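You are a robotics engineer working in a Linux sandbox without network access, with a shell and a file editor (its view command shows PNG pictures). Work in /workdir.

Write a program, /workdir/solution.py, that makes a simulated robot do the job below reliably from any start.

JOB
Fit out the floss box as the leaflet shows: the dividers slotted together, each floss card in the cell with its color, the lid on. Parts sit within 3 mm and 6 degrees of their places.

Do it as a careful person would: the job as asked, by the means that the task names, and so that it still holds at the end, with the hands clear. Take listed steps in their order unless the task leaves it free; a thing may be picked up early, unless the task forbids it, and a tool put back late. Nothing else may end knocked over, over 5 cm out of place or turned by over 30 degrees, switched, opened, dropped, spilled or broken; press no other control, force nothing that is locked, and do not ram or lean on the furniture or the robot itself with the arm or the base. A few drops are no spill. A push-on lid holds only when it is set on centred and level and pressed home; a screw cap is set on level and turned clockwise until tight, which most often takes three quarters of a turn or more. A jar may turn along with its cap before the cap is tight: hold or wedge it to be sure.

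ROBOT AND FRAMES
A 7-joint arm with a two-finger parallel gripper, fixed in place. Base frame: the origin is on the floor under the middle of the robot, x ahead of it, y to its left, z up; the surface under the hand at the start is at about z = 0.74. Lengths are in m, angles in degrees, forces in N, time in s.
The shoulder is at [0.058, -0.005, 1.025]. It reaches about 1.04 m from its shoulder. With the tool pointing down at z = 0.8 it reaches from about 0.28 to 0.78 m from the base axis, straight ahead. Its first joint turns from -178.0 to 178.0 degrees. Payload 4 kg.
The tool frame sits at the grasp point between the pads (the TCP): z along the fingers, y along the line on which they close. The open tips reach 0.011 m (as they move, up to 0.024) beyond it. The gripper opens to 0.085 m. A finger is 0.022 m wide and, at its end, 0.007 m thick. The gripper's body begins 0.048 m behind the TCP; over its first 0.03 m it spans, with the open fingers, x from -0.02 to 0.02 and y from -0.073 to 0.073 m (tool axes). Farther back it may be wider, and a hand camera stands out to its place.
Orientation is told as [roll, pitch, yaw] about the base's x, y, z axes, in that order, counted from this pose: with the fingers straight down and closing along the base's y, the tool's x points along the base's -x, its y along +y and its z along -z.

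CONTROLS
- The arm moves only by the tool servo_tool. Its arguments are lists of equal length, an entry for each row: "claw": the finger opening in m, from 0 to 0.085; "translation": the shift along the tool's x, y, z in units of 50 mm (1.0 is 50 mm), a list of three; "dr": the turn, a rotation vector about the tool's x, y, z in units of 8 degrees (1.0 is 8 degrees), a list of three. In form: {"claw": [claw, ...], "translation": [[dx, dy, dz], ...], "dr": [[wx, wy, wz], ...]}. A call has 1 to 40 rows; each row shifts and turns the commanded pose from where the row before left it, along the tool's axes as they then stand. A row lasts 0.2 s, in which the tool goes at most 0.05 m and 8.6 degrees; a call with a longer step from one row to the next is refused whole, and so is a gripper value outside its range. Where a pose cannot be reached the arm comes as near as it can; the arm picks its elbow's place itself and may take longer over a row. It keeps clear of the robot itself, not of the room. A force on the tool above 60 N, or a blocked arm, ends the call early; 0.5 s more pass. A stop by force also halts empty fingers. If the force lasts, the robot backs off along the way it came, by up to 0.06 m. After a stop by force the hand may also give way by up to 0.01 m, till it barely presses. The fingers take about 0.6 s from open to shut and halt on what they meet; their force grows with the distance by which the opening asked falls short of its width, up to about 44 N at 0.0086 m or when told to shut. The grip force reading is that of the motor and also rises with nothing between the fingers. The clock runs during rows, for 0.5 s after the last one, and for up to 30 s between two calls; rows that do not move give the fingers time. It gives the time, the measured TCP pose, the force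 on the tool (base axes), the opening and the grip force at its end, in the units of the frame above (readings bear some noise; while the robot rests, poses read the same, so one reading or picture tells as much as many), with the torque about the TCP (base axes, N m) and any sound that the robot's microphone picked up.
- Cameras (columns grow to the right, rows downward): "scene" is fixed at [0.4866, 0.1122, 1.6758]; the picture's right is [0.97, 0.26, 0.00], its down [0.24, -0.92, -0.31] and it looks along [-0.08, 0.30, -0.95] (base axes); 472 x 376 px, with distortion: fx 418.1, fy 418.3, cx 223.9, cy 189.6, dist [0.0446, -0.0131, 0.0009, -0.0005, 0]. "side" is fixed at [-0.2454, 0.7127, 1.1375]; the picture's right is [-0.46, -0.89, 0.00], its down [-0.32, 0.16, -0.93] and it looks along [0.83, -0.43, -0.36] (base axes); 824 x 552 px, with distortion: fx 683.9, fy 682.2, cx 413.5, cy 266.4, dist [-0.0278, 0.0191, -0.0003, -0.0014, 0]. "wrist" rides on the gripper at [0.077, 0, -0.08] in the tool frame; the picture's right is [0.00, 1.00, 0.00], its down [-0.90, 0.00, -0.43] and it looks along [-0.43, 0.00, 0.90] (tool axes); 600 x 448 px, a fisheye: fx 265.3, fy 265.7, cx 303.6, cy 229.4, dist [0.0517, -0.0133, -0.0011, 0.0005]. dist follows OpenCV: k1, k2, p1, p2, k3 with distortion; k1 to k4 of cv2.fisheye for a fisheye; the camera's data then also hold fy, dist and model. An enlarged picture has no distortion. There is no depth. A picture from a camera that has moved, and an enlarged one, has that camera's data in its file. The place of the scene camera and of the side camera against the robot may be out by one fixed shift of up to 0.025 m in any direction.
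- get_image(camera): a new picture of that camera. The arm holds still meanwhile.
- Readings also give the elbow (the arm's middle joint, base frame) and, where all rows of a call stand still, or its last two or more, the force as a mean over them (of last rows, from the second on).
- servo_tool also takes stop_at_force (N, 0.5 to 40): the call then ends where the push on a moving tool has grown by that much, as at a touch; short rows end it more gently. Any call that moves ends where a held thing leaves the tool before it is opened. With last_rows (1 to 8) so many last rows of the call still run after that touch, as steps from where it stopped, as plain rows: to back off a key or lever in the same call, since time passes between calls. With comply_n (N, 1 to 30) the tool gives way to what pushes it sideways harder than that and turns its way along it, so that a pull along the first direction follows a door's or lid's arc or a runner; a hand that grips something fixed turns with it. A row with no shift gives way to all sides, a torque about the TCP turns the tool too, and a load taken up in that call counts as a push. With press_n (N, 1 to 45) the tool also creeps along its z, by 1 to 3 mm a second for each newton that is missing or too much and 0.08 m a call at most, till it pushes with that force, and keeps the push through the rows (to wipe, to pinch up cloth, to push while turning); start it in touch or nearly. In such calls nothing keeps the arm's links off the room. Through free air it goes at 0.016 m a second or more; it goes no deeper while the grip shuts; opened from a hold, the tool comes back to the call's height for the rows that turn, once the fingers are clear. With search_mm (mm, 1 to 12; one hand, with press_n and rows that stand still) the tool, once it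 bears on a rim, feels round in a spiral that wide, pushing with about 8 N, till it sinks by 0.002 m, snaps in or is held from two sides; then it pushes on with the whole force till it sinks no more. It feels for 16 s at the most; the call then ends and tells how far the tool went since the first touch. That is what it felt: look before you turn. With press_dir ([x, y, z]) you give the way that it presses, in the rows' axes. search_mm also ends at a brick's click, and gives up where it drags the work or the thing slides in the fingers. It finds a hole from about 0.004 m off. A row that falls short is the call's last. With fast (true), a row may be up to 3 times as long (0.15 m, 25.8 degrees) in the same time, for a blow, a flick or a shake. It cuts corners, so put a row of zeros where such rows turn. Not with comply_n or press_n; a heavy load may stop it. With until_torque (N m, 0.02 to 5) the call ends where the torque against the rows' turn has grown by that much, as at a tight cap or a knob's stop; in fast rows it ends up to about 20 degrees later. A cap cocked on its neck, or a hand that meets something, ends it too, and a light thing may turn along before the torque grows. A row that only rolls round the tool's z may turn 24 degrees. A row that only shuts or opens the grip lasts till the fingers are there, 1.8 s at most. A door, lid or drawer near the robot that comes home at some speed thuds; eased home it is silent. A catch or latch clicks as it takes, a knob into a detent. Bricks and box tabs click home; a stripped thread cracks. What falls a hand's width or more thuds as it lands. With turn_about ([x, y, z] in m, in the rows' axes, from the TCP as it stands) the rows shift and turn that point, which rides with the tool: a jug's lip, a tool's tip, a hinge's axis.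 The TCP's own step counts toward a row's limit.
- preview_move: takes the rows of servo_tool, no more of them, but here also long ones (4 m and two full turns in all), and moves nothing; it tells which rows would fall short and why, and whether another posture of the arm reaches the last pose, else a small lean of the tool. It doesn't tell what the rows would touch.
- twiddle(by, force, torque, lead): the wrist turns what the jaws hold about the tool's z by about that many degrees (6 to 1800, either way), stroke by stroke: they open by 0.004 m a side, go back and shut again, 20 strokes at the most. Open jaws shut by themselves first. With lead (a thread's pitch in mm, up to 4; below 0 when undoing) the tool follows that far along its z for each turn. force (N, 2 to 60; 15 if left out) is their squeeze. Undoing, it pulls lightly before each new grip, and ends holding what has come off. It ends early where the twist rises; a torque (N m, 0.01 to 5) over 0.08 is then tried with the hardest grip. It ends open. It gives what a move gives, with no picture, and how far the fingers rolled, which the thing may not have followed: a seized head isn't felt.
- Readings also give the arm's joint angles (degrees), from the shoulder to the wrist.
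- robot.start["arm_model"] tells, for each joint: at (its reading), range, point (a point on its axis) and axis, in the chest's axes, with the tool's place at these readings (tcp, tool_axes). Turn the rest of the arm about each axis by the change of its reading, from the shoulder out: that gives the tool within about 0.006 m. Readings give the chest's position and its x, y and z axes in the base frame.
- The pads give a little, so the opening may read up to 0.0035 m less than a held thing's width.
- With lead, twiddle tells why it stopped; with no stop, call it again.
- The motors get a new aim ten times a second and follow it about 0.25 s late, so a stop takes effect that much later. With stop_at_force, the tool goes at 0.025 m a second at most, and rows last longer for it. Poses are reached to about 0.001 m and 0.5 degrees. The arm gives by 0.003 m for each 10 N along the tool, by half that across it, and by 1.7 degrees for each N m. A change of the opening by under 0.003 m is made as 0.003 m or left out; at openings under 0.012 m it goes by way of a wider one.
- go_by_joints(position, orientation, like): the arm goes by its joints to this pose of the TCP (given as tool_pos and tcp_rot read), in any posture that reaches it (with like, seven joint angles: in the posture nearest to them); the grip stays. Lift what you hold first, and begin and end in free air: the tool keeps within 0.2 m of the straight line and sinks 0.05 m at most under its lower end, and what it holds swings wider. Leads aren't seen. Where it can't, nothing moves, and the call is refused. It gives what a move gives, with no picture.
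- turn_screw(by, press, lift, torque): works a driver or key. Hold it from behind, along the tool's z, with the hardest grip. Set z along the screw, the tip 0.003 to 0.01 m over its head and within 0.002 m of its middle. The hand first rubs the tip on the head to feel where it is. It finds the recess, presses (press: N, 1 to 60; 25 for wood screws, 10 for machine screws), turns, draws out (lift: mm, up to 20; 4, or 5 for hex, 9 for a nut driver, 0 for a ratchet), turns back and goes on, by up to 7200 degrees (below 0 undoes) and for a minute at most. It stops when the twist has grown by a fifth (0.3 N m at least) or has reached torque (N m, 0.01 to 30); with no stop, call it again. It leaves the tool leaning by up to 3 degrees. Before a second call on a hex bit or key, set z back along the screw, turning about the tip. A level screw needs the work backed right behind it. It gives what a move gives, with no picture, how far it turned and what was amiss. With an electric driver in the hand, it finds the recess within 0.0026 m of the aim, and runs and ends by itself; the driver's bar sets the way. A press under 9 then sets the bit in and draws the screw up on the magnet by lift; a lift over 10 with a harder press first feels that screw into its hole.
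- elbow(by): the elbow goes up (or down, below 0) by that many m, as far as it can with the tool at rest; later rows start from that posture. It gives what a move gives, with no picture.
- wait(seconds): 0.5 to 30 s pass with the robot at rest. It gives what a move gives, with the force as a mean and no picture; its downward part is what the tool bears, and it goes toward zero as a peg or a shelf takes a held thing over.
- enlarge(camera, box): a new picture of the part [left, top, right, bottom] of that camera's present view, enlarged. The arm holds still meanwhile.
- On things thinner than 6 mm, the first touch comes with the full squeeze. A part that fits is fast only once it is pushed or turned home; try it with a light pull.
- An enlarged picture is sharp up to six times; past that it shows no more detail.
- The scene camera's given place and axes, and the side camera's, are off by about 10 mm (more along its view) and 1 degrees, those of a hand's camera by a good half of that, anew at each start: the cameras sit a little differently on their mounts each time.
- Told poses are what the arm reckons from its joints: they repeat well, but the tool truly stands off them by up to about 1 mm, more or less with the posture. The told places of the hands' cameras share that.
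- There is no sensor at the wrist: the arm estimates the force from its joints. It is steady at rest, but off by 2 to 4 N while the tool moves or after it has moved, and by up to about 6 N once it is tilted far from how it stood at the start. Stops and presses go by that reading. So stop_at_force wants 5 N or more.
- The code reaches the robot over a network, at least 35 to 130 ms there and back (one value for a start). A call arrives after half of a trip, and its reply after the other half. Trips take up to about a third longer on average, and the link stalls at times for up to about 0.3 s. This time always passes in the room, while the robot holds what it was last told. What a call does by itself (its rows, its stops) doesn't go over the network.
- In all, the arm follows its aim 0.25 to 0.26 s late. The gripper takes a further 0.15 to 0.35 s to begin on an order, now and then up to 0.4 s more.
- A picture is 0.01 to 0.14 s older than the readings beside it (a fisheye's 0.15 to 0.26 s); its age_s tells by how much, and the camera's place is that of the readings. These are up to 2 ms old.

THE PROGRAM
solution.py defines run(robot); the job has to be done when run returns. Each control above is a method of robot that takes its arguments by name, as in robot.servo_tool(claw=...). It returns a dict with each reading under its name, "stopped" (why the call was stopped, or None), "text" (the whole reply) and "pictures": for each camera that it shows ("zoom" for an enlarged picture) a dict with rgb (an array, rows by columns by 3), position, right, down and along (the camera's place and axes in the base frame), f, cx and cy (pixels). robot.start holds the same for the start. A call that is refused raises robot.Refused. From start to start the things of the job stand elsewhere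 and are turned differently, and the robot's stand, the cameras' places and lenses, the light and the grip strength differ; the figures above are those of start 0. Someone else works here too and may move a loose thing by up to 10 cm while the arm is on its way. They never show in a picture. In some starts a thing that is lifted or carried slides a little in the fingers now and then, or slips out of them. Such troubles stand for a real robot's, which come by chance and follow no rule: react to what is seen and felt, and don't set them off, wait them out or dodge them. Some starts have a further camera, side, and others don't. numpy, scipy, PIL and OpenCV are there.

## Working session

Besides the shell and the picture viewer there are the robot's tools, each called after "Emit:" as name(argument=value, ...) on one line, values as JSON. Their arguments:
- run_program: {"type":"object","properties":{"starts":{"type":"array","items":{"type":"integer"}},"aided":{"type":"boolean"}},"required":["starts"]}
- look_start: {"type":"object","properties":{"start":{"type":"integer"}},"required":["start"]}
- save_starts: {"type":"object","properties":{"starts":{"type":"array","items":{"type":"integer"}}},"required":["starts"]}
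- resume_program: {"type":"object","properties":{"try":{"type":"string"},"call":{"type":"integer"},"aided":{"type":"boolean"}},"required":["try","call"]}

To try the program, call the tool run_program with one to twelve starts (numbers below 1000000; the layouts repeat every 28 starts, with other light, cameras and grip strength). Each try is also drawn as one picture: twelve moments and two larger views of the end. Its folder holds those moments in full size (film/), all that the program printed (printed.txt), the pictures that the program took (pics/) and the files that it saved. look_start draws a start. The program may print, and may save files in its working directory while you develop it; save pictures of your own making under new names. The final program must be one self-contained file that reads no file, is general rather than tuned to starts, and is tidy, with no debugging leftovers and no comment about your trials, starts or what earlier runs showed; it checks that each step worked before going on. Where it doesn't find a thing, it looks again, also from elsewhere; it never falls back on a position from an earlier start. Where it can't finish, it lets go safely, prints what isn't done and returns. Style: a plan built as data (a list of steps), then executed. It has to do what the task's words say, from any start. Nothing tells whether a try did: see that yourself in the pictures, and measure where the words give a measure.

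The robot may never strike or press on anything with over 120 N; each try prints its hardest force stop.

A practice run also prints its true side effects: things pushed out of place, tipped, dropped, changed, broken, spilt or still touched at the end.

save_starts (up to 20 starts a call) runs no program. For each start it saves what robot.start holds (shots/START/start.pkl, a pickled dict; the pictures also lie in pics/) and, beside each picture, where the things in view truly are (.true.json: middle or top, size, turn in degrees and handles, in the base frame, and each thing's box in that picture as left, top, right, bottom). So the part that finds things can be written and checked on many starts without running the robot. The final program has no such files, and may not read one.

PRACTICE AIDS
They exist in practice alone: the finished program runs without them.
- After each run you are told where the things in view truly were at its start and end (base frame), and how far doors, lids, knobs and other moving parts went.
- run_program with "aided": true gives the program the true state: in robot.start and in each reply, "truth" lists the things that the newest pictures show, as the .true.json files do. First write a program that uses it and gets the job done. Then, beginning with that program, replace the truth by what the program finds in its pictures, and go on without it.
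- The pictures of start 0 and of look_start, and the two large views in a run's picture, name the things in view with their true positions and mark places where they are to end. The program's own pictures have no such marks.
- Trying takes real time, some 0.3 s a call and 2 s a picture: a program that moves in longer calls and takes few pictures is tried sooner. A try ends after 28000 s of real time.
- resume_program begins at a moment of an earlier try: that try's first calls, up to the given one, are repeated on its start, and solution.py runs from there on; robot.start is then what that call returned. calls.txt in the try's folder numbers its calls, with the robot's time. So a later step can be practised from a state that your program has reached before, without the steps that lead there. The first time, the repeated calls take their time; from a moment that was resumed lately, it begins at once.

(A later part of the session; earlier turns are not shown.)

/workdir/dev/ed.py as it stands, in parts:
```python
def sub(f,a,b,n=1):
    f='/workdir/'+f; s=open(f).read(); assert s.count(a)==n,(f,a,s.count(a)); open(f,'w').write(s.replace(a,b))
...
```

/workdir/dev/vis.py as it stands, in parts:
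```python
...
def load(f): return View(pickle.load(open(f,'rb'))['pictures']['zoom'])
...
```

```bash
cd /workdir && cat src/d_bench.py
```

```text
# ---------------------------------------------------------------- what stands on the table

class Thing:
    def __init__(self, name, shape, frame, colours=()):
        self.name, self.shape, self.pose, self.colours = name, shape, frame, colours
        self.seat, self.astray = None, False

    @property
    def middle(self):
        return carry(self.pose, self.shape.middle[None])[0]


def points_of(things, near, radius):
    """Points on the things' surfaces, within a level distance of a place."""
    clouds = [carry(thing.pose, thing.shape.skin) for thing in things
              if norm((thing.middle - near)[:2]) < radius + norm(thing.shape.high - thing.shape.middle)]
    points = np.vstack(clouds + [np.zeros((0, 3))])
    return points[norm(points[:, :2] - near[:2], axis=1) < radius]


def slab(name, frame, halves):
    return Thing(name, Shape([block(*halves, (-2, 0))]), frame)


class Bench:
    """The robot at the table: where things are, and how it gets about and looks at them."""

    def __init__(self, robot):
        self.arm = Arm(robot)
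        self.eye = Eye(self.arm)
        self.box = self.lid = self.mat = self.held = self.hold = None
        self.parts, self.rails, self.trays = [], [], []

    def things(self, *without):
        return [thing for thing in self.parts + self.rails + [self.box, self.lid]
                if thing and thing is not self.held and thing not in without]

    def cloud(self, near, radius, *without):
        return points_of(self.things(*without) + self.trays + [self.mat] * bool(self.mat), near, radius)

    def screens(self, thing, *without):
        """What may stand between the camera and a thing."""
        near = [other for other in self.things(thing, self.lid, *without) if norm(other.middle - thing.middle) < 100]
        if self.held and self.held not in (thing, self.lid):
            self.held.pose = self.arm.tool @ self.hold
            near.append(self.held)
        return [(other.shape, other.pose) for other in near] + [(PADS, self.arm.tool)] * (thing is self.held)

    def in_box(self, thing):
        return (abs(carry(inv(self.box.pose), thing.middle[None])[0]) < (50, 61, 60)).all()

    def set_box(self, frame):
        for thing in self.things(self.box):
            if thing not in self.rails and self.in_box(thing):
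                thing.pose = frame @ inv(self.box.pose) @ thing.pose
        self.box.pose = frame

    # ---- moving

    def move(self, *goals, **options):
        """A move that has to arrive, with what is held still in the hand."""
        stop = self.arm.move(*goals, **options)
        self.check_hold(stop)
        if stop:
            raise Trouble(f"the arm stopped: {stop}")

    def check_hold(self, stop=None):
        if self.held:
            thing, self.held.pose = self.held, self.arm.tool @ self.hold
            if self.arm.width < 0.7:
                self.held, thing.astray = None, True
                raise Trouble(f"the {thing.name} slipped out")

    def shortfall(self, frame, cloud, gap):
        """How much higher the hand and its load must be to pass over everything with a gap."""
        load = [(hand_shape(self.arm.width), frame)] + ([(self.held.shape, frame @ self.hold)] if self.held else [])
        corners = np.vstack([carry(place, shape.corners) for shape, place in load])
        cloud = cloud[cloud[:, 2] > corners[:, 2].min() - gap]
        if not len(cloud):
            return 0.0
        near = cdist(corners[:, :2], cloud[:, :2]) < 24
        return max(0.0, (cloud[:, 2] + gap - corners[:, 2:])[near].max(initial=0))

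    def travel(self, goal, gap=8.0, claw=None):
        """Straight up as far as needed, across, and straight down."""
        ends = [self.arm.aim, goal]
        cloud = self.cloud((ends[0] + goal)[:3, 3] / 2, norm((ends[0] - goal)[:2, 3]) / 2 + 160)[::3]
        ends = [raised(end, self.shortfall(end, cloud, gap)) for end in ends]
        way = self.arm.between(*ends, 15)
        tops = [frame[2, 3] + lack for frame in way for lack in [self.shortfall(frame, cloud, gap)] if lack > 0.5]
        ends = [raised(end, max([0] + [top - end[2, 3] for top in tops])) for end in ends]
        lift = [ends[0]] * 2 if ends[0][2, 3] > self.arm.aim[2, 3] + 0.5 else []
        if lift and claw is not None:
            self.move(*lift, step=20, rest=0)
            lift = []
        self.move(*lift, *[ends[1]] * (2 if ends[1][2, 3] > goal[2, 3] + 0.5 else 0), goal, claw=claw)

    # ---- looking

    def look(self, at, radius, distance, stands):
        """Pictures of a place from each of the stands; wide ones if no radius is given."""
        views = []
        for stand in stands:
            self.travel(self.eye.stand(at, distance, **stand), gap=15, claw=None if self.held else 85)
            views.append(self.eye.zoom(at, radius) if radius else self.eye.wide())
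        return views

    def refit(self, thing, views, spread, least, **options):
        """Fit a thing near where it is thought to be; tells whether it is there."""
        frame, quality = fit(thing.shape, thing.pose, views, spread, self.screens(thing), **options)
        if quality >= least and thing is self.box:
            self.set_box(level(*frame[:3, 3], yaw_of(frame)))
        elif quality >= least:
            thing.pose = frame
        return quality >= least

    def box_spots(self):
        """Places to look for the box: where the first pictures show its mat, then all round."""
        views = [View(picture) for picture in self.arm.robot.start["pictures"].values()]
        spots = apart([blob([view], np.array([400, 0, TABLE]), 800, 5, MAT_COLOUR, 100) for view in views], 150)
        return ([frame[:3, 3] for _, frame in spots] +
                [level(0, 0, 0, bearing)[:3, :3] @ (580, 0, TABLE) for bearing in (0, 30, 60, -30, -60, 90, -90)])

    def find_empty_box(self):
        for spot in ([self.box.pose[:3, 3]] if self.box else []) + self.box_spots():
            view, = self.look(spot, None, 380, [dict(ahead=16)])
            score, frame = box_guesses(view, np.r_[spot[:2], TABLE + 8], 220)[0]
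            if score > 0.55:
                self.box = Thing("box", BOX, frame)
                return
        raise Trouble("the box is not to be seen")

    def measure_box(self):
        """Look at the box from four sides, which also tells how the camera sits on the hand."""
        for _ in range(4):
            self.find_empty_box()
            views = self.look(self.box.middle, 85, 190, [dict(lean=0, turn=turn) for turn in (0, -75, 75)] + [{}])
            rough = [fit(BOX, box_guesses(view, self.box.pose[:3, 3], 90)[0][1], [view], (5, 5, 20, 0, 0, 5),
                         rounds=5, tries=1200)[0] for view in views]
            fine = [fit(BOX_FLOOR, frame, [view], (2, 2, 3, 2, 2, 1)) for frame, view in zip(rough, views)]
            mount, frame, misfit = solve_mount(self.eye.mount, views, [frame for frame, _ in fine])
            if misfit < 1.2 and min(quality for _, quality in fine) > 0.5:
                self.eye.mount, self.box.pose = mount, frame
                return
        raise Trouble("the views of the box do not agree")

    def find_trays(self, stand):
        felt = self.box.pose[:3, 3] + (0, 0, FELT_OVER_FLOOR)
        view, = self.look(felt, None, 400, [dict(ahead=16, **stand)])
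        self.trays = [slab("tray", frame, halves) for _, frame, halves in tray_guesses(view, felt, 480)[:2]]
        image, places = view.plan(self.box.pose[:3, 3] - (0, 0, MAT_UNDER_FLOOR), 280, 2.0)
        green = cv2.morphologyEx(np.uint8(hues(image) @ hues(MAT_COLOUR) > 0.85), cv2.MORPH_OPEN, np.ones((7, 7)))
        for tray in self.trays:
            green &= (abs(carry(inv(tray.pose), places)[..., :2]) > tray.shape.high[:2]).any(-1)
        if green.any():
            middle, size, yaw = cv2.minAreaRect(np.float32(places[green > 0][:, :2]))
            self.mat = slab("mat", level(*middle, places[0, 0, 2], yaw), np.divide(size, 2))

    def find_parts(self, swing):
        """Find the strips, the cards and the lid on the trays; tells whether all are there."""
        found = []
        for tray in self.trays:
            views = self.look(tray.middle + (0, 0, 15), 175, 330, [dict(swing=s, lean=15) for s in (-swing, swing)])
            frames = grid(tray.pose, (*(tray.shape.high[:2] - 16), 0), 2.5, [np.eye(4), level(0, 0, 0, 90)])
            dividers = apart(hunt(DIVIDER, frames, views, (3, 3, 1, 0, 0, 3), 8, 12), 30)[:4]
            found.append((sum(quality for quality, _ in dividers), dividers, tray, views, frames))
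        (*_, card_tray, card_views, card_frames), (_, dividers, _, views, frames) = sorted(found, key=lambda f: f[0])
        free = cdist(frames[:, :2, 3], [frame[:2, 3] for _, frame in dividers]).min(1) > 30
        combs = apart(hunt(COMB, frames[free], views, (3, 3, 1, 0, 0, 3), 6, 12), 30)[:2]
        cards = apart(hunt(CARD, card_frames, card_views, (3, 3, 1, 0, 0, 3), 18, 12), 30)
        felt = colour_at(card_frames[::200, :3, 3], card_views)
        costs = [[norm(shade(face_colour(CARD, frame, card_views) / felt * 125) - shade(colour)) - quality
                  for quality, frame in cards] for colour in FLOSS.values()]
        cards = [cards[k] for k in linear_sum_assignment(costs)[1]]
        kit = ([("comb strip", COMB, *guess) for guess in combs] + [("tab divider", DIVIDER, *guess) for guess in dividers] +
               [(f"{colour} card", CARD, *guess) for colour, guess in zip(FLOSS, cards)])
        white = face_colour(COMB, combs[0][1], views)
        self.parts = [Thing(name, shape, frame, [face_colour(shape, frame, card_views if shape is CARD else views), white])
                      for name, shape, quality, frame in kit if quality > 0.5]
        self.rails = [Thing("rails", RAILS[part.shape], part.pose) for part in self.parts]
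        knob = blob(views, frames[:, :3, 3].mean(0) + (0, 0, 45), 190, 2, KNOB_COLOUR, 6)[1]
        self.lid = Thing("lid", LID, raised(knob, -45))
        return len(self.parts) == 16

    def survey(self):
        self.measure_box()
        for stand, swing in (({}, 26), (dict(lean=10, swing=12), 18), (dict(lean=35, swing=-12), 32)):
            self.find_trays(stand)
            if self.find_parts(swing):
                return self.find_lid()
        raise Trouble("not all parts are to be seen")

    def find_lid(self):
        """Find the lid by its knob: near where it was, else anywhere on the table."""
        for k, spot in enumerate([self.lid.middle] * 2 + [thing.middle for thing in [self.box] + self.trays]):
            spot, lean = np.r_[spot[:2], self.box.pose[2, 3] + 30], 20 + 4 * k
            views = self.look(spot, 170 if k else 100, 300 if k else 220, [dict(swing=s, lean=lean) for s in (-20, 20)])
            knobs = [blob(views, spot + (0, 0, z), 170 if k else 60, 2, KNOB_COLOUR, 6) for z in range(5, 75, 5)]
            score, knob = max(knobs, key=lambda guess: guess[0])
            if k and score > 0.4:
                views = self.look(knob[:3, 3] - (0, 0, 20), 100, 220, [dict(swing=s, lean=lean) for s in (-20, 20)])
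            frames = grid(raised(knob, -44), (4, 4, 6), 2, [level(0, 0, 0, yaw) for yaw in range(0, 180, 3)])
            quality, frame = hunt(LID, frames, views, (3, 3, 4, 3, 3, 3), 1, 10)[0]
            if score > 0.4 and quality > 0.42:
                self.lid.pose = frame
                return
        raise Trouble("the lid is not to be seen")

    def check_box(self, view):
        """Correct the box's pose from a picture; where it has been moved, find it again. Tells if it was there."""
        if self.refit(self.box, [view], (4, 4, 0, 0, 0, 3), 0.55):
            return True
        for lean in (20, 0, 35):
            views = self.look(self.box.middle, 190, 330, [dict(swing=s, lean=lean, ahead=22) for s in (-12, 12)])
            frames = grid(self.box.pose, (120, 120, 0), 4, [level(0, 0, 0, yaw) for yaw in range(-45, 46, 5)])
            quality, frame = hunt(BOX, frames, views, (4, 4, 0, 0, 0, 4), 3, 10)[0]
            if quality > 0.45:
                self.set_box(frame)
                return False
        raise Trouble("the box is not to be seen")

    def glance(self, thing):
        """A picture from over an upright part, along its length."""
        turn = wrap(yaw_of(thing.pose) - self.arm.easy_yaw(thing.middle), period=180)
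        radius = 80 if self.in_box(thing) else 30 + thing.shape.high[0] / 2
        return self.look(thing.middle, radius, 170, [dict(lean=0, turn=turn, ahead=2)])[0]

    def search(self, part, spot, turn):
        """Look for a part round a spot, however it lies there; tells whether it is found."""
        floor = np.r_[spot[:2], self.box.pose[2, 3] - TABLE_UNDER_FLOOR]
        stands = [dict(lean=13 + 29 * np.cos(a), swing=29 * np.sin(a)) for a in np.radians(turn + np.array([120, 0, 240]))]
        views = self.look(floor + (0, 0, 25), 115, 250, stands)
        if norm(self.box.middle - floor) < 110:
            self.refit(self.box, views, (4, 4, 0, 0, 0, 3), 0.5)
        known = [thing for thing in self.things(part, self.lid) if norm(thing.middle - floor) < 210]
        cloud = self.cloud(floor, 210, part, self.lid)
        views = [without_edges(view, known, cloud) for view in views]
        guesses = []
        for _, frame in unlike(part.shape, scan(part, views, floor, cloud), 20):
            others = self.screens(Thing(part.name, part.shape, frame), part)
            frame, _ = fit(part.shape, frame, views, (3, 3, 3, 10, 6, 6), others)
            guesses.append((support(part, frame, views, others, cloud), frame))
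        (edges, paint), frame = max(guesses, key=lambda guess: guess[0][0] + 0.3 * guess[0][1])
        self.found = guesses
        if edges > 0.25 and paint > 0.3:
            part.pose, part.astray = frame, False
        return not part.astray

    def locate(self, part):
        """Bring a part's pose up to date."""
        if not part.astray and abs(part.pose[2, 2]) > 0.93:
            inside = self.in_box(part)
            view = self.glance(part)
            if inside and not self.check_box(view):
                view = self.glance(part)
            if self.refit(part, [view], (3, 3, 0.3, 8, 0.3, 3), 0.55):
                return
        part.astray = True
        round_about = [part.middle + level(0, 0, 0, bearing)[:3, 0] * 110 for bearing in range(0, 360, 60)]
        for k, spot in enumerate([part.middle] * 2 + round_about):
            if self.search(part, spot, 50 * (k % 2)):
                return
        raise Trouble(f"the {part.name} is not to be seen")
```

```bash
cd /workdir && cat src/e_job.py src/f_plan.py
```

```text
# ---------------------------------------------------------------- ways to take hold

LEANS = (0, 6, -6, 12, -12, 20, -20)
STEEPEST = 50


class Grasp:
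    """The hand enters at one pose, open by one of claws, and shuts at another; the thing then has the pose hold in it.

    The fingertips may rest on something by graze.
    """

    def __init__(self, cost, tool, hold, width, claws, entry=None, graze=0.0):
        self.cost, self.tool, self.hold, self.width, self.claws, self.graze = cost, tool, hold, width, claws, graze
        self.entry = tool if entry is None else entry
        self.claw = claws[0]


def lowest(shape, frame):
    return carry(frame, shape.corners)[:, 2].min()


def face_grasps(shape, frame, holds):
    """Grips by the faces at an edge. The hand may stand more upright than the part: a finger then raises it first."""
    middle = carry(frame, shape.middle[None])[0]
    for twin, (rank, (x, z, direction, depth)), lean in itertools.product(shape.twins, enumerate(holds), LEANS):
        part, edge = frame @ twin, pose((x, 0, z), (0, direction + lean, 0)) @ DOWN
        aligned = part @ edge
        slope = np.degrees(np.arctan2(aligned[2, 1], -aligned[2, 2]))
        rolls = [] if abs(slope) > 105 else [np.clip(slope, -STEEPEST, STEEPEST)] + [0] * int(3 < abs(slope) < 25)
        for roll in rolls:
            after = pose(middle, aligned[:3, 0] * (slope - roll)) @ pose(-middle) @ part
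            after = raised(after, lowest(shape, part) - lowest(shape, after))
            back, side = (aligned - after @ edge)[:3, 3], (after @ edge)[:3, 1] * np.sign(slope)
            for less in (0, 1.3, 2.6):
                grip = edge @ pose((0, 0, depth - less - 8 * abs(np.sin(np.radians(lean))) - tip_of(shape.thick)))
                cost, tool = 8 * rank + abs(lean) + 4 * less, after @ grip
                if roll == slope:
                    yield Grasp(cost, tool, inv(grip), shape.thick, (16, 12, shape.thick + 5))
                elif roll == 0:
                    for aside in (0, 1.5, 3, 4.5):
                        yield Grasp(cost + aside, tool, inv(grip), shape.thick, (16, 13, 10), pose(back + aside * side) @ tool)
                else:
                    yield Grasp(cost + 30, tool, inv(grip), shape.thick, (20,), pose(back + 5 * side) @ tool)


def top_grasps(shape, frame):
    return face_grasps(shape, frame, shape.holds)


def spare_grasps(shape, frame):
    return face_grasps(shape, frame, shape.spare_holds)


def pinch_grasps(shape, frame):
    """Grips across a part from over one of its faces."""
    for twin, (rank, (x, z, direction, width)), turn, lean, less in itertools.product(
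            shape.twins[:2], enumerate(shape.pinches), (0, 180), (0, 12, -12, 25, -25), (-1.5, 0, 1.2)):
        lift = less + 11 * abs(np.sin(np.radians(lean)))
        grip = (pose((x, lift - shape.high[1], z), (-90, 0, 0)) @ level(0, 0, 0, direction + turn) @
                pose(turn=(0, lean, 0)) @ DOWN @ pose((0, 0, -tip_of(width))))
        claws = (width + 16, width + 11, width + 7, width + 4)
        yield Grasp(8 * rank + abs(lean) + 10 * less, frame @ twin @ grip, inv(grip), width, claws, graze=1.8)


def pushes(shape, frame):
    """Ways to push a part by an edge with shut fingers: (cost, the tool's first pose, level direction)."""
    skin = carry(frame, shape.skin)
    for axis, sign, (turn, half), aside, deeper in itertools.product(
            (0, 1, 2), (1, -1), ((0, (11, 7)), (90, (7, 11)), (180, (11, 7)), (270, (7, 11))), (0, 5, -5, 12, -12), (2, 0, -1.5)):
        if abs(frame[2, axis]) < 0.75:
            track = level(*carry(frame, shape.middle[None])[0], np.degrees(np.arctan2(*sign * frame[1::-1, axis])))
            points = carry(inv(track), skin)
            points = points[abs(points[:, 1] - aside) < half[1]]
            rear = points[points[:, 0] < points[:, 0].min() + 1.5]
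            for tips in {rear[:, 2].min(), max(rear[:, 2].min(), rear[:, 2].max() - 4)}:
                tool = track @ level(rear[0, 0] - half[0] - 4, aside, tips - deeper + tip_of(0), turn) @ DOWN
                yield 3 * abs(aside) - 5 * deeper, tool, track[:3, 0]


def misfit(thing, seat):
    """How far a thing's middle is from its place, and by how much it is turned."""
    middle = pose(thing.shape.middle)
    misses = [inv(seat @ middle) @ thing.pose @ twin @ middle for twin in thing.shape.twins]
    return norm(misses[0][:3, 3]), min(norm(turn_of(miss)) for miss in misses)


# ---------------------------------------------------------------- the work

class Job(Bench):
    def within_reach(self, tool):
        return (180 - tilt_of(tool) < STEEPEST + 6 and self.arm.twist(tool) < 150 and
                self.arm.reaches(tool) and self.arm.reaches(raised(tool, 55)))

    def room(self, tool, claw, cloud):
        """How far the hand stays from the points and from the table."""
        hand = hand_shape(claw)
        return min(hand.room(tool, cloud), lowest(hand, tool) - self.box.pose[2, 3] + TABLE_UNDER_FLOOR)

    def choose(self, thing, grasps, tried=0, without=None):
        """The cheapest grasp that the arm reaches, the roomier the better; later tries vary the choice."""
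        others, own = self.cloud(thing.middle, 130, thing, without), carry(thing.pose, thing.shape.skin)
        grasps = [grasp for grasp in grasps if self.within_reach(grasp.tool)]
        for grasp, luck in zip(grasps, np.random.default_rng(tried).random(len(grasps))):
            grasp.cost += self.arm.twist(grasp.tool) / 30 + 8 * min(tried, 3) * luck
        best = None
        for grasp in sorted(grasps, key=lambda grasp: grasp.cost):
            if best and best.cost <= grasp.cost:
                break
            entry, tool = (frame @ pose((0, 0, -grasp.graze)) for frame in (grasp.entry, grasp.tool))
            if self.room(tool, grasp.width, others) > 0.3:
                room, grasp.claw = max((min(self.room(entry, claw, others), self.room(tool, claw, others),
                                            self.room(grasp.entry, claw, own), 2.2), claw) for claw in grasp.claws)
                grasp.cost += 20 * (2.2 - room)
                if room > 0.3 and not (best and best.cost <= grasp.cost):
                    best = grasp
        return best

    def touch(self, goal):
        """Go gently to a pose; meeting something just short of it will do."""
        self.arm.move(goal, step=5, stop_at_force=8, rest=1)
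        if norm((self.arm.tool - goal)[:3, 3]) > 2.8:
            raise Trouble("something is in the fingers' way")

    def take(self, thing, grasp):
        self.travel(grasp.entry @ pose((0, 0, -22)), gap=5, claw=grasp.claw)
        self.touch(grasp.entry)
        if grasp.entry is not grasp.tool:
            self.move(grasp.tool, step=3, rest=1)
        width = self.arm.grip(0)
        if not max(0.7, grasp.width - 5) < width < grasp.width + 4:
            raise Trouble(f"the fingers missed the {thing.name}")
        self.held, self.hold = thing, grasp.hold
        self.check_hold()

    def let_go(self, by=4.0):
        """Open a little and draw the fingers straight back."""
        if self.held:
            self.held.pose = self.arm.tool @ self.hold
        self.held = None
        self.arm.grip(min(85, self.arm.width + by))
        self.arm.move(self.arm.aim @ pose((0, 0, -16)), step=4, rest=0)

    def measure_hold(self):
        """See how the held part sits in the fingers; it may have slid."""
        part = self.held
        view = self.eye.zoom(part.middle, 12 + part.shape.high[0])
        for spread in ((1.2, 0.6, 5, 0.5, 2, 0.5), (8, 0.6, 10, 0.5, 25, 0.5)):
            if self.refit(part, [view], spread, 0.6, rounds=5):
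                self.hold = inv(self.arm.tool) @ part.pose
                return
        raise Trouble(f"the {part.name} sits askew in the fingers")

    def lower(self, place):
        """Lower the held thing to a place, but only so far that the fingers can open; tells whether it got there."""
        tool = place @ inv(self.hold)
        cloud = self.cloud(tool[:3, 3], 90)
        claw = max(13, self.arm.width + 4)
        tool = raised(tool, next((h for h in np.arange(0.6, 8, 0.2) if self.room(raised(tool, h), claw, cloud) > 0.5), 8))
        for height, step in ((3, 4), (0, 1)):
            stop = self.arm.move(raised(tool, height), step=step, stop_at_force=7, rest=1)
            self.check_hold()
            if stop:
                break
        return self.arm.tool[2, 3] < tool[2, 3] + 1.5

    def handy(self, shape, place, hold, lift):
        """Of the poses that look the same, the one that suits the wrist best."""
        return min((place @ twin for twin in shape.twins[:2]), key=lambda frame:
                   self.arm.twist(frame @ inv(hold)) + 360 * (not self.arm.reaches(raised(frame @ inv(hold), lift))))

    def bring(self, thing, measure):
        """Hold the thing just over its seat, lined up by what the camera sees there; gives the seat's pose."""
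        for _ in range(4):
            lift = self.cloud(self.box.middle, 70)[:, 2].max() + 6 - (self.box.pose @ thing.seat)[2, 3]
            seat = self.handy(thing.shape, self.box.pose @ thing.seat, self.hold, lift)
            self.travel(raised(seat, lift) @ inv(self.hold), gap=5)
            before = self.box.pose
            if self.check_box(self.eye.zoom(self.box.middle, 85)):
                measure()
                seat = self.box.pose @ inv(before) @ seat
                self.move(raised(seat, lift) @ inv(self.hold), step=10, rest=1)
                return seat
        raise Trouble("the box does not stay in its place")

    # ---- what can be done with a part in the hand

    def insert(self, part):
        """Put it in its seat; one that is nearly there already is only set straight."""
        shift, turn = misfit(part, self.box.pose @ part.seat)
        for k in range(4):
            if k == 0 and shift < 4 and turn < 15:
                seat = min((self.box.pose @ part.seat @ twin for twin in part.shape.twins),
                           key=lambda frame: norm(turn_of(inv(frame) @ part.pose)))
            else:
                seat = self.bring(part, self.measure_hold)
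            if self.lower(seat):
                self.let_go()
                part.pose = seat
                return
        raise Trouble(f"the {part.name} does not go in")

    def shelve(self, part):
        """Lay it on the lid with its upper edge standing out, so that a finger gets under it."""
        shape, cloud, options = part.shape, self.cloud(self.lid.middle, 200), []
        for (k, half), twin, along in itertools.product(enumerate(LID.high[[1, 0, 1, 0]]), shape.twins, (0, 18, -18)):
            place = (self.lid.pose @ level(0, 0, 33, 90 * k) @
                     pose((along, half + 7.5 - shape.height, shape.high[1]), (-90, 0, 0)) @ twin)
            tool = place @ inv(self.hold)
            if self.within_reach(tool) and self.room(raised(tool, 3), self.arm.width + 8, cloud) > 2:
                grasp = self.choose(Thing(part.name, shape, place), top_grasps(shape, place))
                if grasp:
                    options.append((grasp.cost + abs(along) + self.arm.twist(tool) / 30, place))
        if not options:
            raise Trouble(f"there is no room for the {part.name} on the lid")
        place = min(options, key=lambda option: option[0])[1]
        self.travel(raised(place, 15) @ inv(self.hold))
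        self.lower(place)
        self.let_go(8)

    def lay_down(self, thing):
        """Put it down on a free stretch of felt, as flat as the hand allows."""
        spots = np.vstack([grid(tray.pose, (*(tray.shape.high[:2] - 50), 0), 10, [np.eye(4)])[:, :3, 3] for tray in self.trays])
        free = cdist(spots[:, :2], points_of(self.things(), self.box.middle, 600)[::7, :2]).min(1)
        order = np.argsort(norm(spots - self.arm.tool[:3, 3], axis=1) / 20 + norm(spots[:, :2], axis=1) / 20 - np.minimum(free, 70))
        rolls = (STEEPEST, -STEEPEST) if self.arm.width < 10 else (0,)
        for spot, turn, roll in itertools.product(spots[order], (0, 45, -45, 90, -90), rolls):
            tool = level(0, 0, 0, self.arm.easy_yaw(spot) + turn) @ pose(turn=(roll, 0, 0)) @ DOWN
            tool[:3, 3] = spot - carry(tool @ self.hold, thing.shape.middle[None])[0]
            tool = raised(tool, spot[2] - lowest(thing.shape, tool @ self.hold))
            cloud = self.cloud(spot, 160)
            if (self.within_reach(tool) and self.room(raised(tool, 5), self.arm.width + 12, cloud) > 3 and
                    thing.shape.room(raised(tool @ self.hold, 5), cloud) > 3):
                self.travel(raised(tool, 15))
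                self.lower(tool @ self.hold)
                self.let_go(12)
                thing.astray = True
                return
        raise Trouble(f"there is no room to put the {thing.name} down")

    def push(self, part, tried):
        """Push a part that the fingers cannot get at to where they can, or at least elsewhere."""
        shape, cloud, own = part.shape, self.cloud(part.middle, 260, part), carry(part.pose, part.shape.skin)
        ground = cv2.convexHull(np.float32(points_of(self.trays, self.box.middle, 600)[:, :2]))
        snug = min(0.5, shape.room(raised(part.pose, 1.5), cloud)) - 1
        luck, options, ends = np.random.default_rng(tried).random, [], {}
        for cost, tool, way in pushes(shape, part.pose):
            if not self.within_reach(tool) or self.room(tool, 0, own) < 1 or self.room(raised(tool, 0.7), 0, cloud) < 0.2:
                continue
            for length in (10, 20, 30, *range(45, 190, 15)):
                end, last = pose(length * way) @ part.pose, pose((length + 4) * way) @ tool
                if (shape.room(raised(end, 1.5), cloud) < snug or self.room(raised(last, 0.7), 0, cloud) < 0.2 or
                        not self.arm.reaches(last) or cv2.pointPolygonTest(ground, (part.middle + length * way)[:2], True) < 10):
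                    break
                key = (length, *np.round(way, 3))
                if key not in ends:
                    ends[key] = self.choose(Thing(part.name, shape, end), pinch_grasps(shape, end), without=part)
                worth = ends[key].cost + length / 2 if ends[key] else 300 + abs(length - 30)
                options.append((cost + worth + 30 * min(tried, 3) * luck(), tool, last, end))
        if not options:
            raise Trouble(f"there is no room to take the {part.name}")
        _, tool, last, end = min(options, key=lambda option: option[0])
        self.travel(raised(tool, 15), claw=0)
        self.touch(tool)
        part.astray = True
        self.arm.move(last, step=5, stop_at_force=10, rest=1)
        part.pose = pose(self.arm.tool[:3, 3] - last[:3, 3]) @ end
        self.arm.move(pose((tool - last)[:3, 3] * 2 / norm((tool - last)[:3, 3])) @ self.arm.aim, rest=0)

    # ---- the steps

    def sits(self, thing):
        shift, turn = misfit(thing, self.box.pose @ thing.seat)
        return shift < 2.0 and turn < 4

    def persist(self, action, tries):
        """Repeat an action till it tells that all is well."""
        trouble = "it does not stay in its place"
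        for tried in range(tries):
            try:
                if action(tried):
                    return
            except Trouble as setback:
                trouble = setback
                self.free_hand()
        raise Trouble(trouble)

    def free_hand(self):
        """Put down what is held; else open the fingers and draw them back."""
        try:
            if self.held:
                return self.lay_down(self.held)
        except Trouble as trouble:
            print(f"Letting go: {trouble}.")
        self.let_go(8)

    def settle(self, part):
        """Work a part into its seat from however it stands or lies; tells whether it was there already."""
        used = []

        def attempt(tried):
            self.locate(part)
            if self.sits(part):
                return True
            for grasps, use in ((top_grasps, self.insert), (pinch_grasps, self.shelve), (spare_grasps, self.lay_down)):
                grasp = used[-3:] != [use] * 3 and self.choose(part, grasps(part.shape, part.pose), used.count(use))
                if grasp:
                    used.append(use)
                    if use == self.shelve:
                        self.find_lid()
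                    self.take(part, grasp)
                    use(part)
                    return False
            self.push(part, used.count(self.push))
            used.append(self.push)
            return False

        self.persist(attempt, 9)
        return not used

    def fit_in(self, name, seat):
        """Put the nearest free part of that name in its seat."""
        part = min((part for part in self.parts if part.name == name and part.seat is None),
                   key=lambda part: norm(part.middle - self.box.middle))
        part.seat = seat
        self.settle(part)

    def look_over(self):
        self.persist(lambda tried: all([self.settle(part) for part in self.parts]), 4)

    def knob_grasps(self):
        """Grips on the knob, the better the less they turn the wrist both here and over the box."""
        for yaw, lean in itertools.product(range(0, 360, 15), (0, 6, 12, 18, -6, -12, -18)):
            grip = level(0, 0, 40, yaw) @ pose(turn=(0, lean, 0)) @ DOWN @ pose((0, 0, -tip_of(19)))
            seat = self.handy(LID, self.box.pose @ LID_SEAT, inv(grip), 40)
            yield Grasp(abs(lean) + self.arm.twist(seat @ grip) / 40, self.lid.pose @ grip, inv(grip), 19, (36,))

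    def measure_lid(self):
        view = self.eye.zoom(self.lid.middle, 90)
        for spread in ((1.5, 1.5, 3, 1.5, 1.5, 2), (4, 4, 6, 10, 10, 20)):
            if self.refit(self.lid, [view], spread, 0.45, rounds=5):
                self.hold = inv(self.arm.tool) @ self.lid.pose
                return
        raise Trouble("the lid sits askew in the fingers")

    def put_lid_on(self):
        self.lid.seat = LID_SEAT
        self.find_lid()
        self.take(self.lid, self.choose(self.lid, self.knob_grasps()))
        for _ in range(3):
            seat = self.bring(self.lid, self.measure_lid)
            if self.lower(raised(seat, 4)):
                self.arm.move(raised(seat, -4) @ inv(self.hold), step=1, stop_at_force=14)
                break
        self.let_go(14)
        self.find_lid()
        self.sits(self.lid)
        for part in self.parts[6:]:
            self.refit(part, [self.glance(part)], (3, 3, 0.3, 8, 0.3, 3), 0.5)

    def stand_clear(self):
        self.travel(raised(self.arm.aim, 60))


# ---------------------------------------------------------------- the plan

PLAN = ([("find the box and the parts", Job.survey)] +
        [(f"comb strip {k + 1}", Job.fit_in, "comb strip", level(0, y, 0)) for k, y in enumerate((10, -10))] +
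        [(f"tab divider {k + 1}", Job.fit_in, "tab divider", level(x, 0, 0, 90))
         for k, x in enumerate((-25.5, -8.5, 8.5, 25.5))] +
        [(f"{colour} card", Job.fit_in, f"{colour} card", level(x, y, 0, 90)) for colour, (x, y) in CELLS.items()] +
        [("check of the contents", Job.look_over), ("lid", Job.put_lid_on)])


def run(robot):
    job = Job(robot)
    for k, (title, action, *arguments) in enumerate(PLAN):
        try:
            action(job, *arguments)
        except (Trouble, robot.Refused) as trouble:
            print(f"Stopped at '{title}': {trouble}. Not done:", ", ".join(step[0] for step in PLAN[k:]))
            break
    else:
        print("The floss box is fitted out and closed.")
    job.stand_clear()
```

```bash
cd /workdir && for f in dev/mk.sh dev/ed.py dev/tail.py dev/drop.py dev/br.sh dev/sv.py dev/lib.py dev/sum.sh; do echo "### $f"; cat $f; done; ls; ls dev
```

```text
### dev/mk.sh
#!/bin/bash
cd /workdir; cat src/*.py > solution.py; for t in "$@"; do cat dev/$t.py >> solution.py; done; python -c "import solution"
### dev/ed.py
def sub(f,a,b,n=1):
    f='/workdir/'+f; s=open(f).read(); assert s.count(a)==n,(f,a,s.count(a)); open(f,'w').write(s.replace(a,b))
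def between(f,a,b,new):
    f='/workdir/'+f; s=open(f).read(); assert s.count(a)==1,(a,s.count(a)); i=s.index(a); k=s.index(b,i) if b else len(s); open(f,'w').write(s[:i]+new+s[k:])
A,B,C,D,E,F='src/a_base.py src/b_shapes.py src/c_fit.py src/d_bench.py src/e_job.py src/f_plan.py'.split()
### dev/tail.py


# ================= dev hooks
import pickle, time, traceback
np.set_printoptions(precision=1, suppress=True, linewidth=200)
class Dev: log=None; job=None; n=0; truth=[]; calls=0; t0=time.process_time()
def say(*a): print(*a, file=Dev.log, flush=True)
def P(T): return f"{T[:3,3]} y{yaw_of(T):.1f} t{tilt_of(T):.1f}"
def state():
    j=Dev.job; f=lambda t:(t.name,t.pose,t.seat)
    return dict(colours=[t.colours for t in j.parts],astray=[t.astray for t in j.parts],mount=j.eye.mount,box=j.box and j.box.pose,lid=j.lid and j.lid.pose,parts=[f(t) for t in j.parts],rails=[t.pose for t in j.rails],
                ground=[(t.name,t.pose,t.shape.high[:2]) for t in j.trays+[j.mat] if t],held=j.parts.index(j.held) if j.held in j.parts else ('lid' if j.held else None),hold=j.hold)
def hook(cls,name,after=None,before=None):
    old=getattr(cls,name)
    def new(self,*a,**k):
        if before: before(self,*a,**k)
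        r=old(self,*a,**k)
        if after: after(self,r,*a,**k)
        return r
    setattr(cls,name,new)
class Spy:
    def __init__(s,r): s._r=r; s.start=r.start; s.Refused=r.Refused; Dev.truth=r.start.get('truth',[])
    def __getattr__(s,n):
        def f(**k):
            r=getattr(s._r,n)(**k); Dev.calls+=1
            if r.get('pictures') and 'truth' in r: Dev.truth=r['truth']
            return r
        return f
def on_view(e,v,*a):
    Dev.n+=1; v.n=Dev.n
    ok,buf=cv2.imencode('.png',v.rgb)
    pickle.dump(dict(png=buf,lens=v.lens,tool=v.tool,width=v.width,state=state(),truth=Dev.truth),open(f'v{Dev.n}.pkl','wb'))
    say(f'  view {Dev.n} call {Dev.calls}')
hook(Eye,'view',on_view)
def on_move(a,r,*g,**k):
    d=a.reading; say(f"    move c{Dev.calls} t{d['time']} {a.tool[:3,3]} {a.split(a.tool)[3:]} e{(a.tool-g[-1])[:3,3] if g else ''} w{a.width:.1f} F{d['wrist_force']}",r or '',d.get('sound') or '')
hook(Arm,'move',on_move)
def truth_of(t):
    nm='floss card' if 'card' in t.name else 'floss box' if t.name=='box' else t.name
    c=[x for x in Dev.truth if x['name']==nm]
    if not c: return ''
    m=t.middle if t.name!='box' else t.pose[:3,3]+(0,0,9.5)
    x=min(c,key=lambda x:norm(np.multiply(x['centre'],1000)-m)); e=m-np.multiply(x['centre'],1000)
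    return f"ERR{e} ty{x.get('yaw')} tt{x.get('tilt')}" if norm(e)<30 else 'ERR none near'
_fit=fit
def fit(*a,**k):
    r=_fit(*a,**k); Dev.last=r; return r
def on_refit(j,r,t,views,spread,*a,**k):
    say(f"  refit {t.name} v{[v.n for v in views]} q{Dev.last[1]:.2f} {r} {P(Dev.last[0])} d{(inv(Dev.before)@Dev.last[0])[:3,3]}{turn_of(inv(Dev.before)@Dev.last[0])}",truth_of(t))
hook(Bench,'refit',on_refit,lambda j,t,*a,**k:setattr(Dev,'before',t.pose))
hook(Job,'take',before=lambda j,t,g:say(f' take {t.name} w{g.width} lean {180-tilt_of(g.tool):.0f} cost {g.cost:.0f} claw {g.claw} scoop {g.entry is not g.tool}'))
hook(Job,'sits',lambda j,r,t:say(f' sits {t.name} {r}',np.array(misfit(t,j.box.pose@t.seat))))
hook(Bench,'find_lid',lambda j,r:say(' lid',P(j.lid.pose),Dev.last[1]))
hook(Bench,'measure_box',lambda j,r:say(' box',P(j.box.pose),truth_of(j.box),'mount',(inv(j.eye.told)@j.eye.mount)[:3,3],turn_of(inv(j.eye.told)@j.eye.mount)))
hook(Bench,'find_parts',lambda j,r,*a:[say(' part',t.name,P(t.pose),truth_of(t)) for t in j.parts])
def on_search(j,r,t,spot,*a):
    g=sorted(j.found,key=lambda g:-g[0][0]-.3*g[0][1])
    say(f' search {t.name} {j.parts.index(t)} v{Dev.n} at {spot[:2]} {r}',' '.join(f'{e:.2f}/{p:.2f}' for (e,p),_ in g[:4]),P(g[0][1]),truth_of(Thing(t.name,t.shape,g[0][1])),f'cpu {time.process_time()-Dev.t0:.0f}')
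hook(Bench,'search',on_search)
for nm in ('shelve','lay_down','push'): hook(Job,nm,before=lambda j,t,*a,nm=nm:say(f' {nm} {t.name} call {Dev.calls}'))
_init=Trouble.__init__
def _tr(s,*a): _init(s,*a); say('TROUBLE',*a)
Trouble.__init__=_tr
hook(Bench,'__init__',before=lambda j,*a:setattr(Dev,'job',j))
def step(title,f):
    def g(j,*a):
        say('=====',title,'call',Dev.calls,f'cpu {time.process_time()-Dev.t0:.0f}'); pickle.dump(state(),open(f's{Dev.calls}.pkl','wb')); return getattr(j,f.__name__)(*a)
    return g
_run=run
def run(robot):
    Dev.log=open('log.txt','w'); Dev.n=0; Dev.calls=0
    PLAN[:]=[(s[0],step(s[0],s[1]),*s[2:]) for s in PLAN]
    try: _run(Spy(robot))
    except Exception: say(traceback.format_exc()); print(traceback.format_exc()[-600:])
    say('END',f'cpu {time.process_time()-Dev.t0:.0f}')
SH=lambda n: COMB if 'comb' in n else DIVIDER if 'div' in n else CARD
def resumed(robot,start,file):
    """A Job as it stood in an earlier run."""
    Dev.log=open('log.txt','w'); Dev.n=0; Dev.calls=0
    spy=Spy(robot); now=spy.start; spy.start=pickle.load(open(f'/workdir/shots/{start}/start.pkl','rb'))
    j=Job(spy); j.arm.reading=now; j.arm.aim=j.arm.tool; j.arm.claw=j.arm.width
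    st=pickle.load(open('/workdir/runs/'+file,'rb')); st=st.get('state',st); j.eye.mount=st['mount']
    j.box=Thing('box',BOX,st['box']); j.lid=Thing('lid',LID,st['lid'])
    j.parts=[Thing(n,SH(n),T) for n,T,_ in st['parts']]
    for p,(n,T,seat),H in zip(j.parts,st['parts'],st['rails']): p.seat=seat
    for p,c,a in zip(j.parts,st.get('colours',[]),st.get('astray',[])): p.colours=c; p.astray=a
    j.rails=[Thing('rails',RAILS[p.shape],T) for p,T in zip(j.parts,st['rails'])]
    g=[slab(n,T,h) for n,T,h in st['ground']]; j.trays=[t for t in g if t.name=='tray']; j.mat=([t for t in g if t.name=='mat']+[None])[0]
    return j
### dev/drop.py
# harness: lets go of parts on their way to the box
class Drop: on=False; done=set(); rng=None; which=lambda j,t:True
def _flag(j,t,*a):
    if id(t) not in Drop.done and Drop.which(j,t): Drop.on=True; Drop.done.add(id(t))
hook(Job,'bring',before=_flag)
_move=Arm.move
def move(a,*goals,**k):
    if not (Drop.on and goals): return _move(a,*goals,**k)
    Drop.on=False
    if Drop.rng is None: Drop.rng=np.random.default_rng(SEED+int(abs(a.robot.start['tool_pos'][0])*1e4))
    sh,tu=a.rows(a.aim,goals,k.get('step',35.0)); n=len(sh); r=int(Drop.rng.integers(1,n)); m=min(n,r+3,40)
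    a.reading=a.robot.servo_tool(claw=[0]*r+[(a.width+12)/1000]*(m-r),translation=sh[:m],dr=tu[:m]); a.aim=a.tool
    say(f'  DROP at row {r} of {n} call {Dev.calls}',a.tool[:3,3]); a.claw=0; _move(a,rest=1); return 'dropped'
Arm.move=move
SEED=0
### dev/br.sh
#!/bin/bash
# events of a run: br.sh RUN [from-pattern]
sed -n "/${2:-=====}/,\$p" /workdir/runs/$1/log.txt | awk '/^  view/{next} /^ part /{next} /^    move/{ if ($0 ~ /F\[[^]]*\] +[a-zA-Z]/) {s=$0; sub(/ the commanded pose.*/,"",s); sub(/the force on the tool changed by as much as was asked;/,"touch",s); print substr(s,4,170)}; next} /^  refit/&&/True/&&!/lid/{next} /^ sits/&&/False \[ *[0-9][0-9]/{next} {print substr($0,1,165)}'
### dev/sv.py
# show search views: run, last view number
exec(open('/workdir/dev/lib.py').read())
ims=[];names=[]
for a in sys.argv[1:]:
    run,n=a.split(':'); n=int(n)
    try: nxt=V(run,n+1).state
    except Exception: nxt=None
    for k in (n-2,n-1,n):
        v=V(run,k); im=v.rgb.copy()
        if nxt:
            for (nm,T,_),(_,T0,_) in zip(nxt['parts'],v.state['parts']):
                if abs(T-T0).max()>1.5: im=overlay(v,[(SH(nm),T)],im=im)
        ims.append(im); names.append(f'{run} {k}')
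montage(ims,3,430,names=names)
### dev/lib.py
import glob,pickle,sys,time
src=''.join(open(f).read() for f in sorted(glob.glob('/workdir/src/*.py')))
exec(compile(src,'core','exec'))
np.set_printoptions(precision=2,suppress=True,linewidth=160)
def montage(ims,cols,size,out='/workdir/dev/a.png',names=None):
    o=[]
    for i,im in enumerate(ims):
        if im.ndim==2: im=np.dstack([np.clip(im*(255 if im.max()<=1.5 else 1),0,255).astype(np.uint8)]*3)
        k=size/max(im.shape[:2]); im=cv2.resize(im[:,:,::-1],None,fx=k,fy=k,interpolation=cv2.INTER_AREA if k<1 else cv2.INTER_CUBIC)
        c=np.zeros((size,size,3),np.uint8); c[:im.shape[0],:im.shape[1]]=im[:size,:size]
        if names: cv2.putText(c,str(names[i]),(3,14),0,0.45,(0,255,255),1)
        o.append(c)
    while len(o)%cols: o.append(o[0]*0)
    cv2.imwrite(out,np.vstack([np.hstack(o[i:i+cols]) for i in range(0,len(o),cols)]))
def loadview(e,mount):
    v=View.__new__(View); v.rgb=e['rgb']; v.lens=e['lens']; v.tool=e['tool']; v.width=e['width']; v.frame=v.tool@mount; v.cache={}; return v
def loadrun(s,run='012'):
    return pickle.load(open(f'/workdir/runs/{run}_start{s}/data.pkl','rb'))
S12=[2,3,4,5,6,7,8,10,13,17,22,25]
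def overlay(v,items,k=1,im=None):
    im=cv2.resize(v.rgb,None,fx=k,fy=k,interpolation=cv2.INTER_CUBIC) if im is None else im
    for it in items:
        sh,T=it[:2]; col=it[2] if len(it)>2 else (255,0,255)
        keep=sh.seen(T,v,it[3] if len(it)>3 else [])
        for u in (v.pixels(carry(T,sh.points[keep]))+.5)*k-.5:
            if abs(u).max()<5000: cv2.circle(im,(int(u[0]*16),int(u[1]*16)),12,col,-1,cv2.LINE_AA,4)
    return im
SH=lambda n: COMB if 'comb' in n else DIVIDER if 'div' in n else CARD
def restore(j,st):
    j.box=Thing('box',BOX,st['box']) if st['box'] is not None else None
    j.lid=Thing('lid',LID,st['lid']) if st['lid'] is not None else None
    j.parts=[Thing(n,SH(n),T) for n,T,_ in st['parts']]
    for p,(n,T,seat) in zip(j.parts,st['parts']): p.seat=seat
    for p,c,a in zip(j.parts,st.get('colours',[]),st.get('astray',[])): p.colours=c; p.astray=a
    j.rails=[Thing('rails',RAILS[p.shape],T) for p,T in zip(j.parts,st['rails'])]
    g=[slab(n,T,h) for n,T,h in st['ground']]; j.trays=[t for t in g if t.name=='tray']; j.mat=([t for t in g if t.name=='mat']+[None])[0]
    j.held=None if st['held'] is None else j.lid if st['held']=='lid' else j.parts[st['held']]; j.hold=st['hold']
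    return j
class FakeRobot:
    def __init__(s,start=0): s.start=pickle.load(open(f'/workdir/shots/{start}/start.pkl','rb'))
def V(run,n):
    d=glob.glob(f'/workdir/runs/{run}*')[0]; e=pickle.load(open(f'{d}/v{n}.pkl','rb')); e['rgb']=cv2.imdecode(e['png'],1)
    v=loadview(e,e['state']['mount']); v.state=e['state']; v.truth=e['truth']; v.n=n; return v
def J(v):
    j=restore(Job(FakeRobot()),v.state); j.eye.mount=v.state['mount']
    j.arm.__class__=type('A',(Arm,),dict(tool=v.tool,width=v.width)); j.arm.aim=v.tool
    if j.held: j.held.pose=v.tool@j.hold
    return j
def marks(v,sh,T,others=(),k=1,im=None):
    im=cv2.resize(v.rgb,None,fx=k,fy=k,interpolation=cv2.INTER_CUBIC) if im is None else im
    pts,uv,ac,w=edges_found(sh,T,v,1.5,others); p=v.pixels(carry(T,pts)); ok=np.minimum(1,1.5*w)*(abs(((p-uv)*ac).sum(1))<1.3)
    for u,o in zip((p+.5)*k-.5,ok): cv2.circle(im,(int(u[0]*16),int(u[1]*16)),16,(0,255,0) if o>.6 else (255,255,0) if o>0 else (255,0,0),-1,cv2.LINE_AA,4)
    return im
### dev/sum.sh
#!/bin/bash
# brief of a run's log: troubles, low qualities, misfits
for d in /workdir/runs/$1*; do echo "## $(basename $d)"; awk '/^=====/{t=$0; sub(/===== /,"",t); sub(/ cpu.*/,"",t)} /TROUBLE|Traceback|Error|END|^ lid/{print t": "substr($0,1,110)} /refit/&&/False/{print t": "substr($0,1,60)} /^ sits/{ if (($0 ~ /False \[ *[0-9]\./)) print t":"$0} /^    move/&&/\] [a-zA-Z][a-z] ?[a-z]/{s=$0; sub(/.*F\[[^]]*\]/,"",s); print t": "$2 substr(s,1,70)}' $d/log.txt; done
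dev
pics
runs
shots
solution.py
src
start0
a.png
aided.py
arm.py
b.png
base.py
br.sh
cal.pkl
collect1.py
drop.py
ed.py
g3.py
g4.py
geo1.pkl
geo1.py
geo2.pkl
geo2.py
geo3.pkl
geo3.py
lib.py
m1.py
mk.sh
mont.py
reach.py
scenes0.png
scenes12.png
scenes24.png
show.py
sum.sh
sv.py
t1.py
t10.py
t11.py
t12.py
t13.py
t14.py
t15.py
t2.py
t3.py
t4.py
t5.py
t6.py
t7.py
t8.py
t9.py
tail.py
vis.py
x1.py
x2.py
```

View /workdir/start0/pics/000_scene.png

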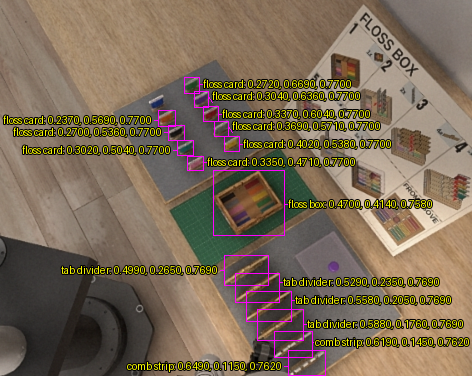

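```bash
cd /workdir && python - <<'E'
exec(open('dev/ed.py').read())
sub('dev/tail.py','''w{a.width:.1f} F{d['wrist_force']}",r''','''w{a.width:.1f} j{np.round(d['joint angles'][4:]).astype(int)} F{d['wrist_force']}",r''')
E
dev/mk.sh tail; ls runs | tail -5; python -c "
import pickle; s=pickle.load(open('shots/0/start.pkl','rb')); print([k for k in s]); print(s['arm_model'])"
```

```text
021_start1
021_start7
022_start1
023_start1
023_start7
['stopped', 'text', 'time', 'tool_pos', 'tcp_rot', 'wrist_force', 'moment', 'gripper_width', 'gripper_force', 'joint angles', 'elbow', 'chest position', 'chest axes', 'pictures', 'arm_model']
{'at': [-23.56, 35.55, -54.23, 79.53, 28.65, 79.29, 149.21], 'range': [[-175.0, 175.0], [-126.0, 126.0], [-175.0, 175.0], [2.0, 145.0], [-175.0, 175.0], [-117.0, 117.0], [-175.0, 175.0]], 'point': [[0.06, 0.0, -0.1284], [0.0578, -0.0049, 0.0], [0.1674, -0.0597, 0.1712], [0.2772, -0.1034, 0.3454], [0.4508, 0.0063, 0.3095], [0.5402, 0.0597, 0.2898], [0.54, 0.0599, 0.1223]], 'axis': [[0.0, 0.0, 1.0], [0.3996, 0.9167, 0.0], [-0.5329, 0.2323, -0.8136], [-0.3715, 0.7997, 0.4717], [-0.8444, -0.5022, 0.1863], [-0.511, 0.8596, 0.0007], [0.0007, -0.0004, 1.0]], 'slides': [False, False, False, False, False, False, False], 'tcp': [0.5399, 0.0599, -0.0197], 'tool_axes': [[-1.0, 0.001, 0.0007], [0.001, 1.0, 0.0004], [-0.0007, 0.0004, -1.0]]}
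```

Emit:
run_program(starts=[0], aided=true)

```text
start 0: the program ran to its end; ended at 495 s after 321 calls; force stops 0; side effects: none; picture: runs/024_start0/film.png
truly, at the start (base frame, m): floss box middle [0.47, 0.414, 0.758], turned -45.0 degrees; comb strip middle [0.619, 0.145, 0.762], turned 45.0 degrees; comb strip middle [0.649, 0.115, 0.762], turned 45.0 degrees; tab divider middle [0.499, 0.265, 0.769], turned -45.0 degrees; tab divider middle [0.529, 0.235, 0.769], turned -45.0 degrees; tab divider middle [0.558, 0.205, 0.769], turned -45.0 degrees; tab divider middle [0.588, 0.176, 0.769], turned -45.0 degrees; floss card middle [0.337, 0.604, 0.77], turned -45.0 degrees; floss card middle [0.237, 0.569, 0.77], turned -45.0 degrees; floss card middle [0.402, 0.538, 0.77], turned -45.0 degrees; floss card middle [0.272, 0.669, 0.77], turned -45.0 degrees; floss card middle [0.302, 0.504, 0.77], turned -45.0 degrees; floss card middle [0.27, 0.536, 0.77], turned -45.0 degrees; floss card middle [0.369, 0.571, 0.77], turned -45.0 degrees; floss card middle [0.335, 0.471, 0.77], turned -45.0 degrees; floss card middle [0.304, 0.636, 0.77], turned -45.0 degrees
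truly, at the end (base frame, m): floss box middle [0.534, 0.448, 0.758], turned -44.0 degrees; comb strip middle [0.54, 0.455, 0.76], turned -44.0 degrees; comb strip middle [0.527, 0.441, 0.76], turned -44.0 degrees; tab divider middle [0.515, 0.466, 0.767], turned -42.0 degrees; tab divider middle [0.528, 0.454, 0.768], turned -44.0 degrees; tab divider middle [0.539, 0.442, 0.768], turned -44.0 degrees; tab divider middle [0.552, 0.43, 0.768], turned -44.0 degrees; floss card middle [0.531, 0.497, 0.769], turned -44.0 degrees; floss card middle [0.542, 0.486, 0.769], turned -44.0 degrees; floss card middle [0.555, 0.472, 0.769], turned -44.0 degrees; floss card middle [0.569, 0.457, 0.769], turned -44.0 degrees; floss card middle [0.581, 0.448, 0.769], turned -44.0 degrees; floss card middle [0.486, 0.449, 0.769], turned -44.0 degrees; floss card middle [0.5, 0.434, 0.769], turned -44.0 degrees; floss card middle [0.511, 0.426, 0.769], turned -44.0 degrees; floss card middle [0.525, 0.411, 0.769], turned -44.0 degrees
k)
  File "solution.py", line 1291, in push
    for cost, tool, way in pushes(shape, part.pose):
                           ~~~~~~^^^^^^^^^^^^^^^^^^
  File "solution.py", line 1119, in pushes
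    rear = points[points[:, 0] < points[:, 0].min() + 1.5]
                                 ~~~~~~~~~~~~~~~~^^
    return umr_minimum(a, axis, None, out, keepdims, initial, where)
ValueError: zero-size array to reduction operation minimum which has no identity
```

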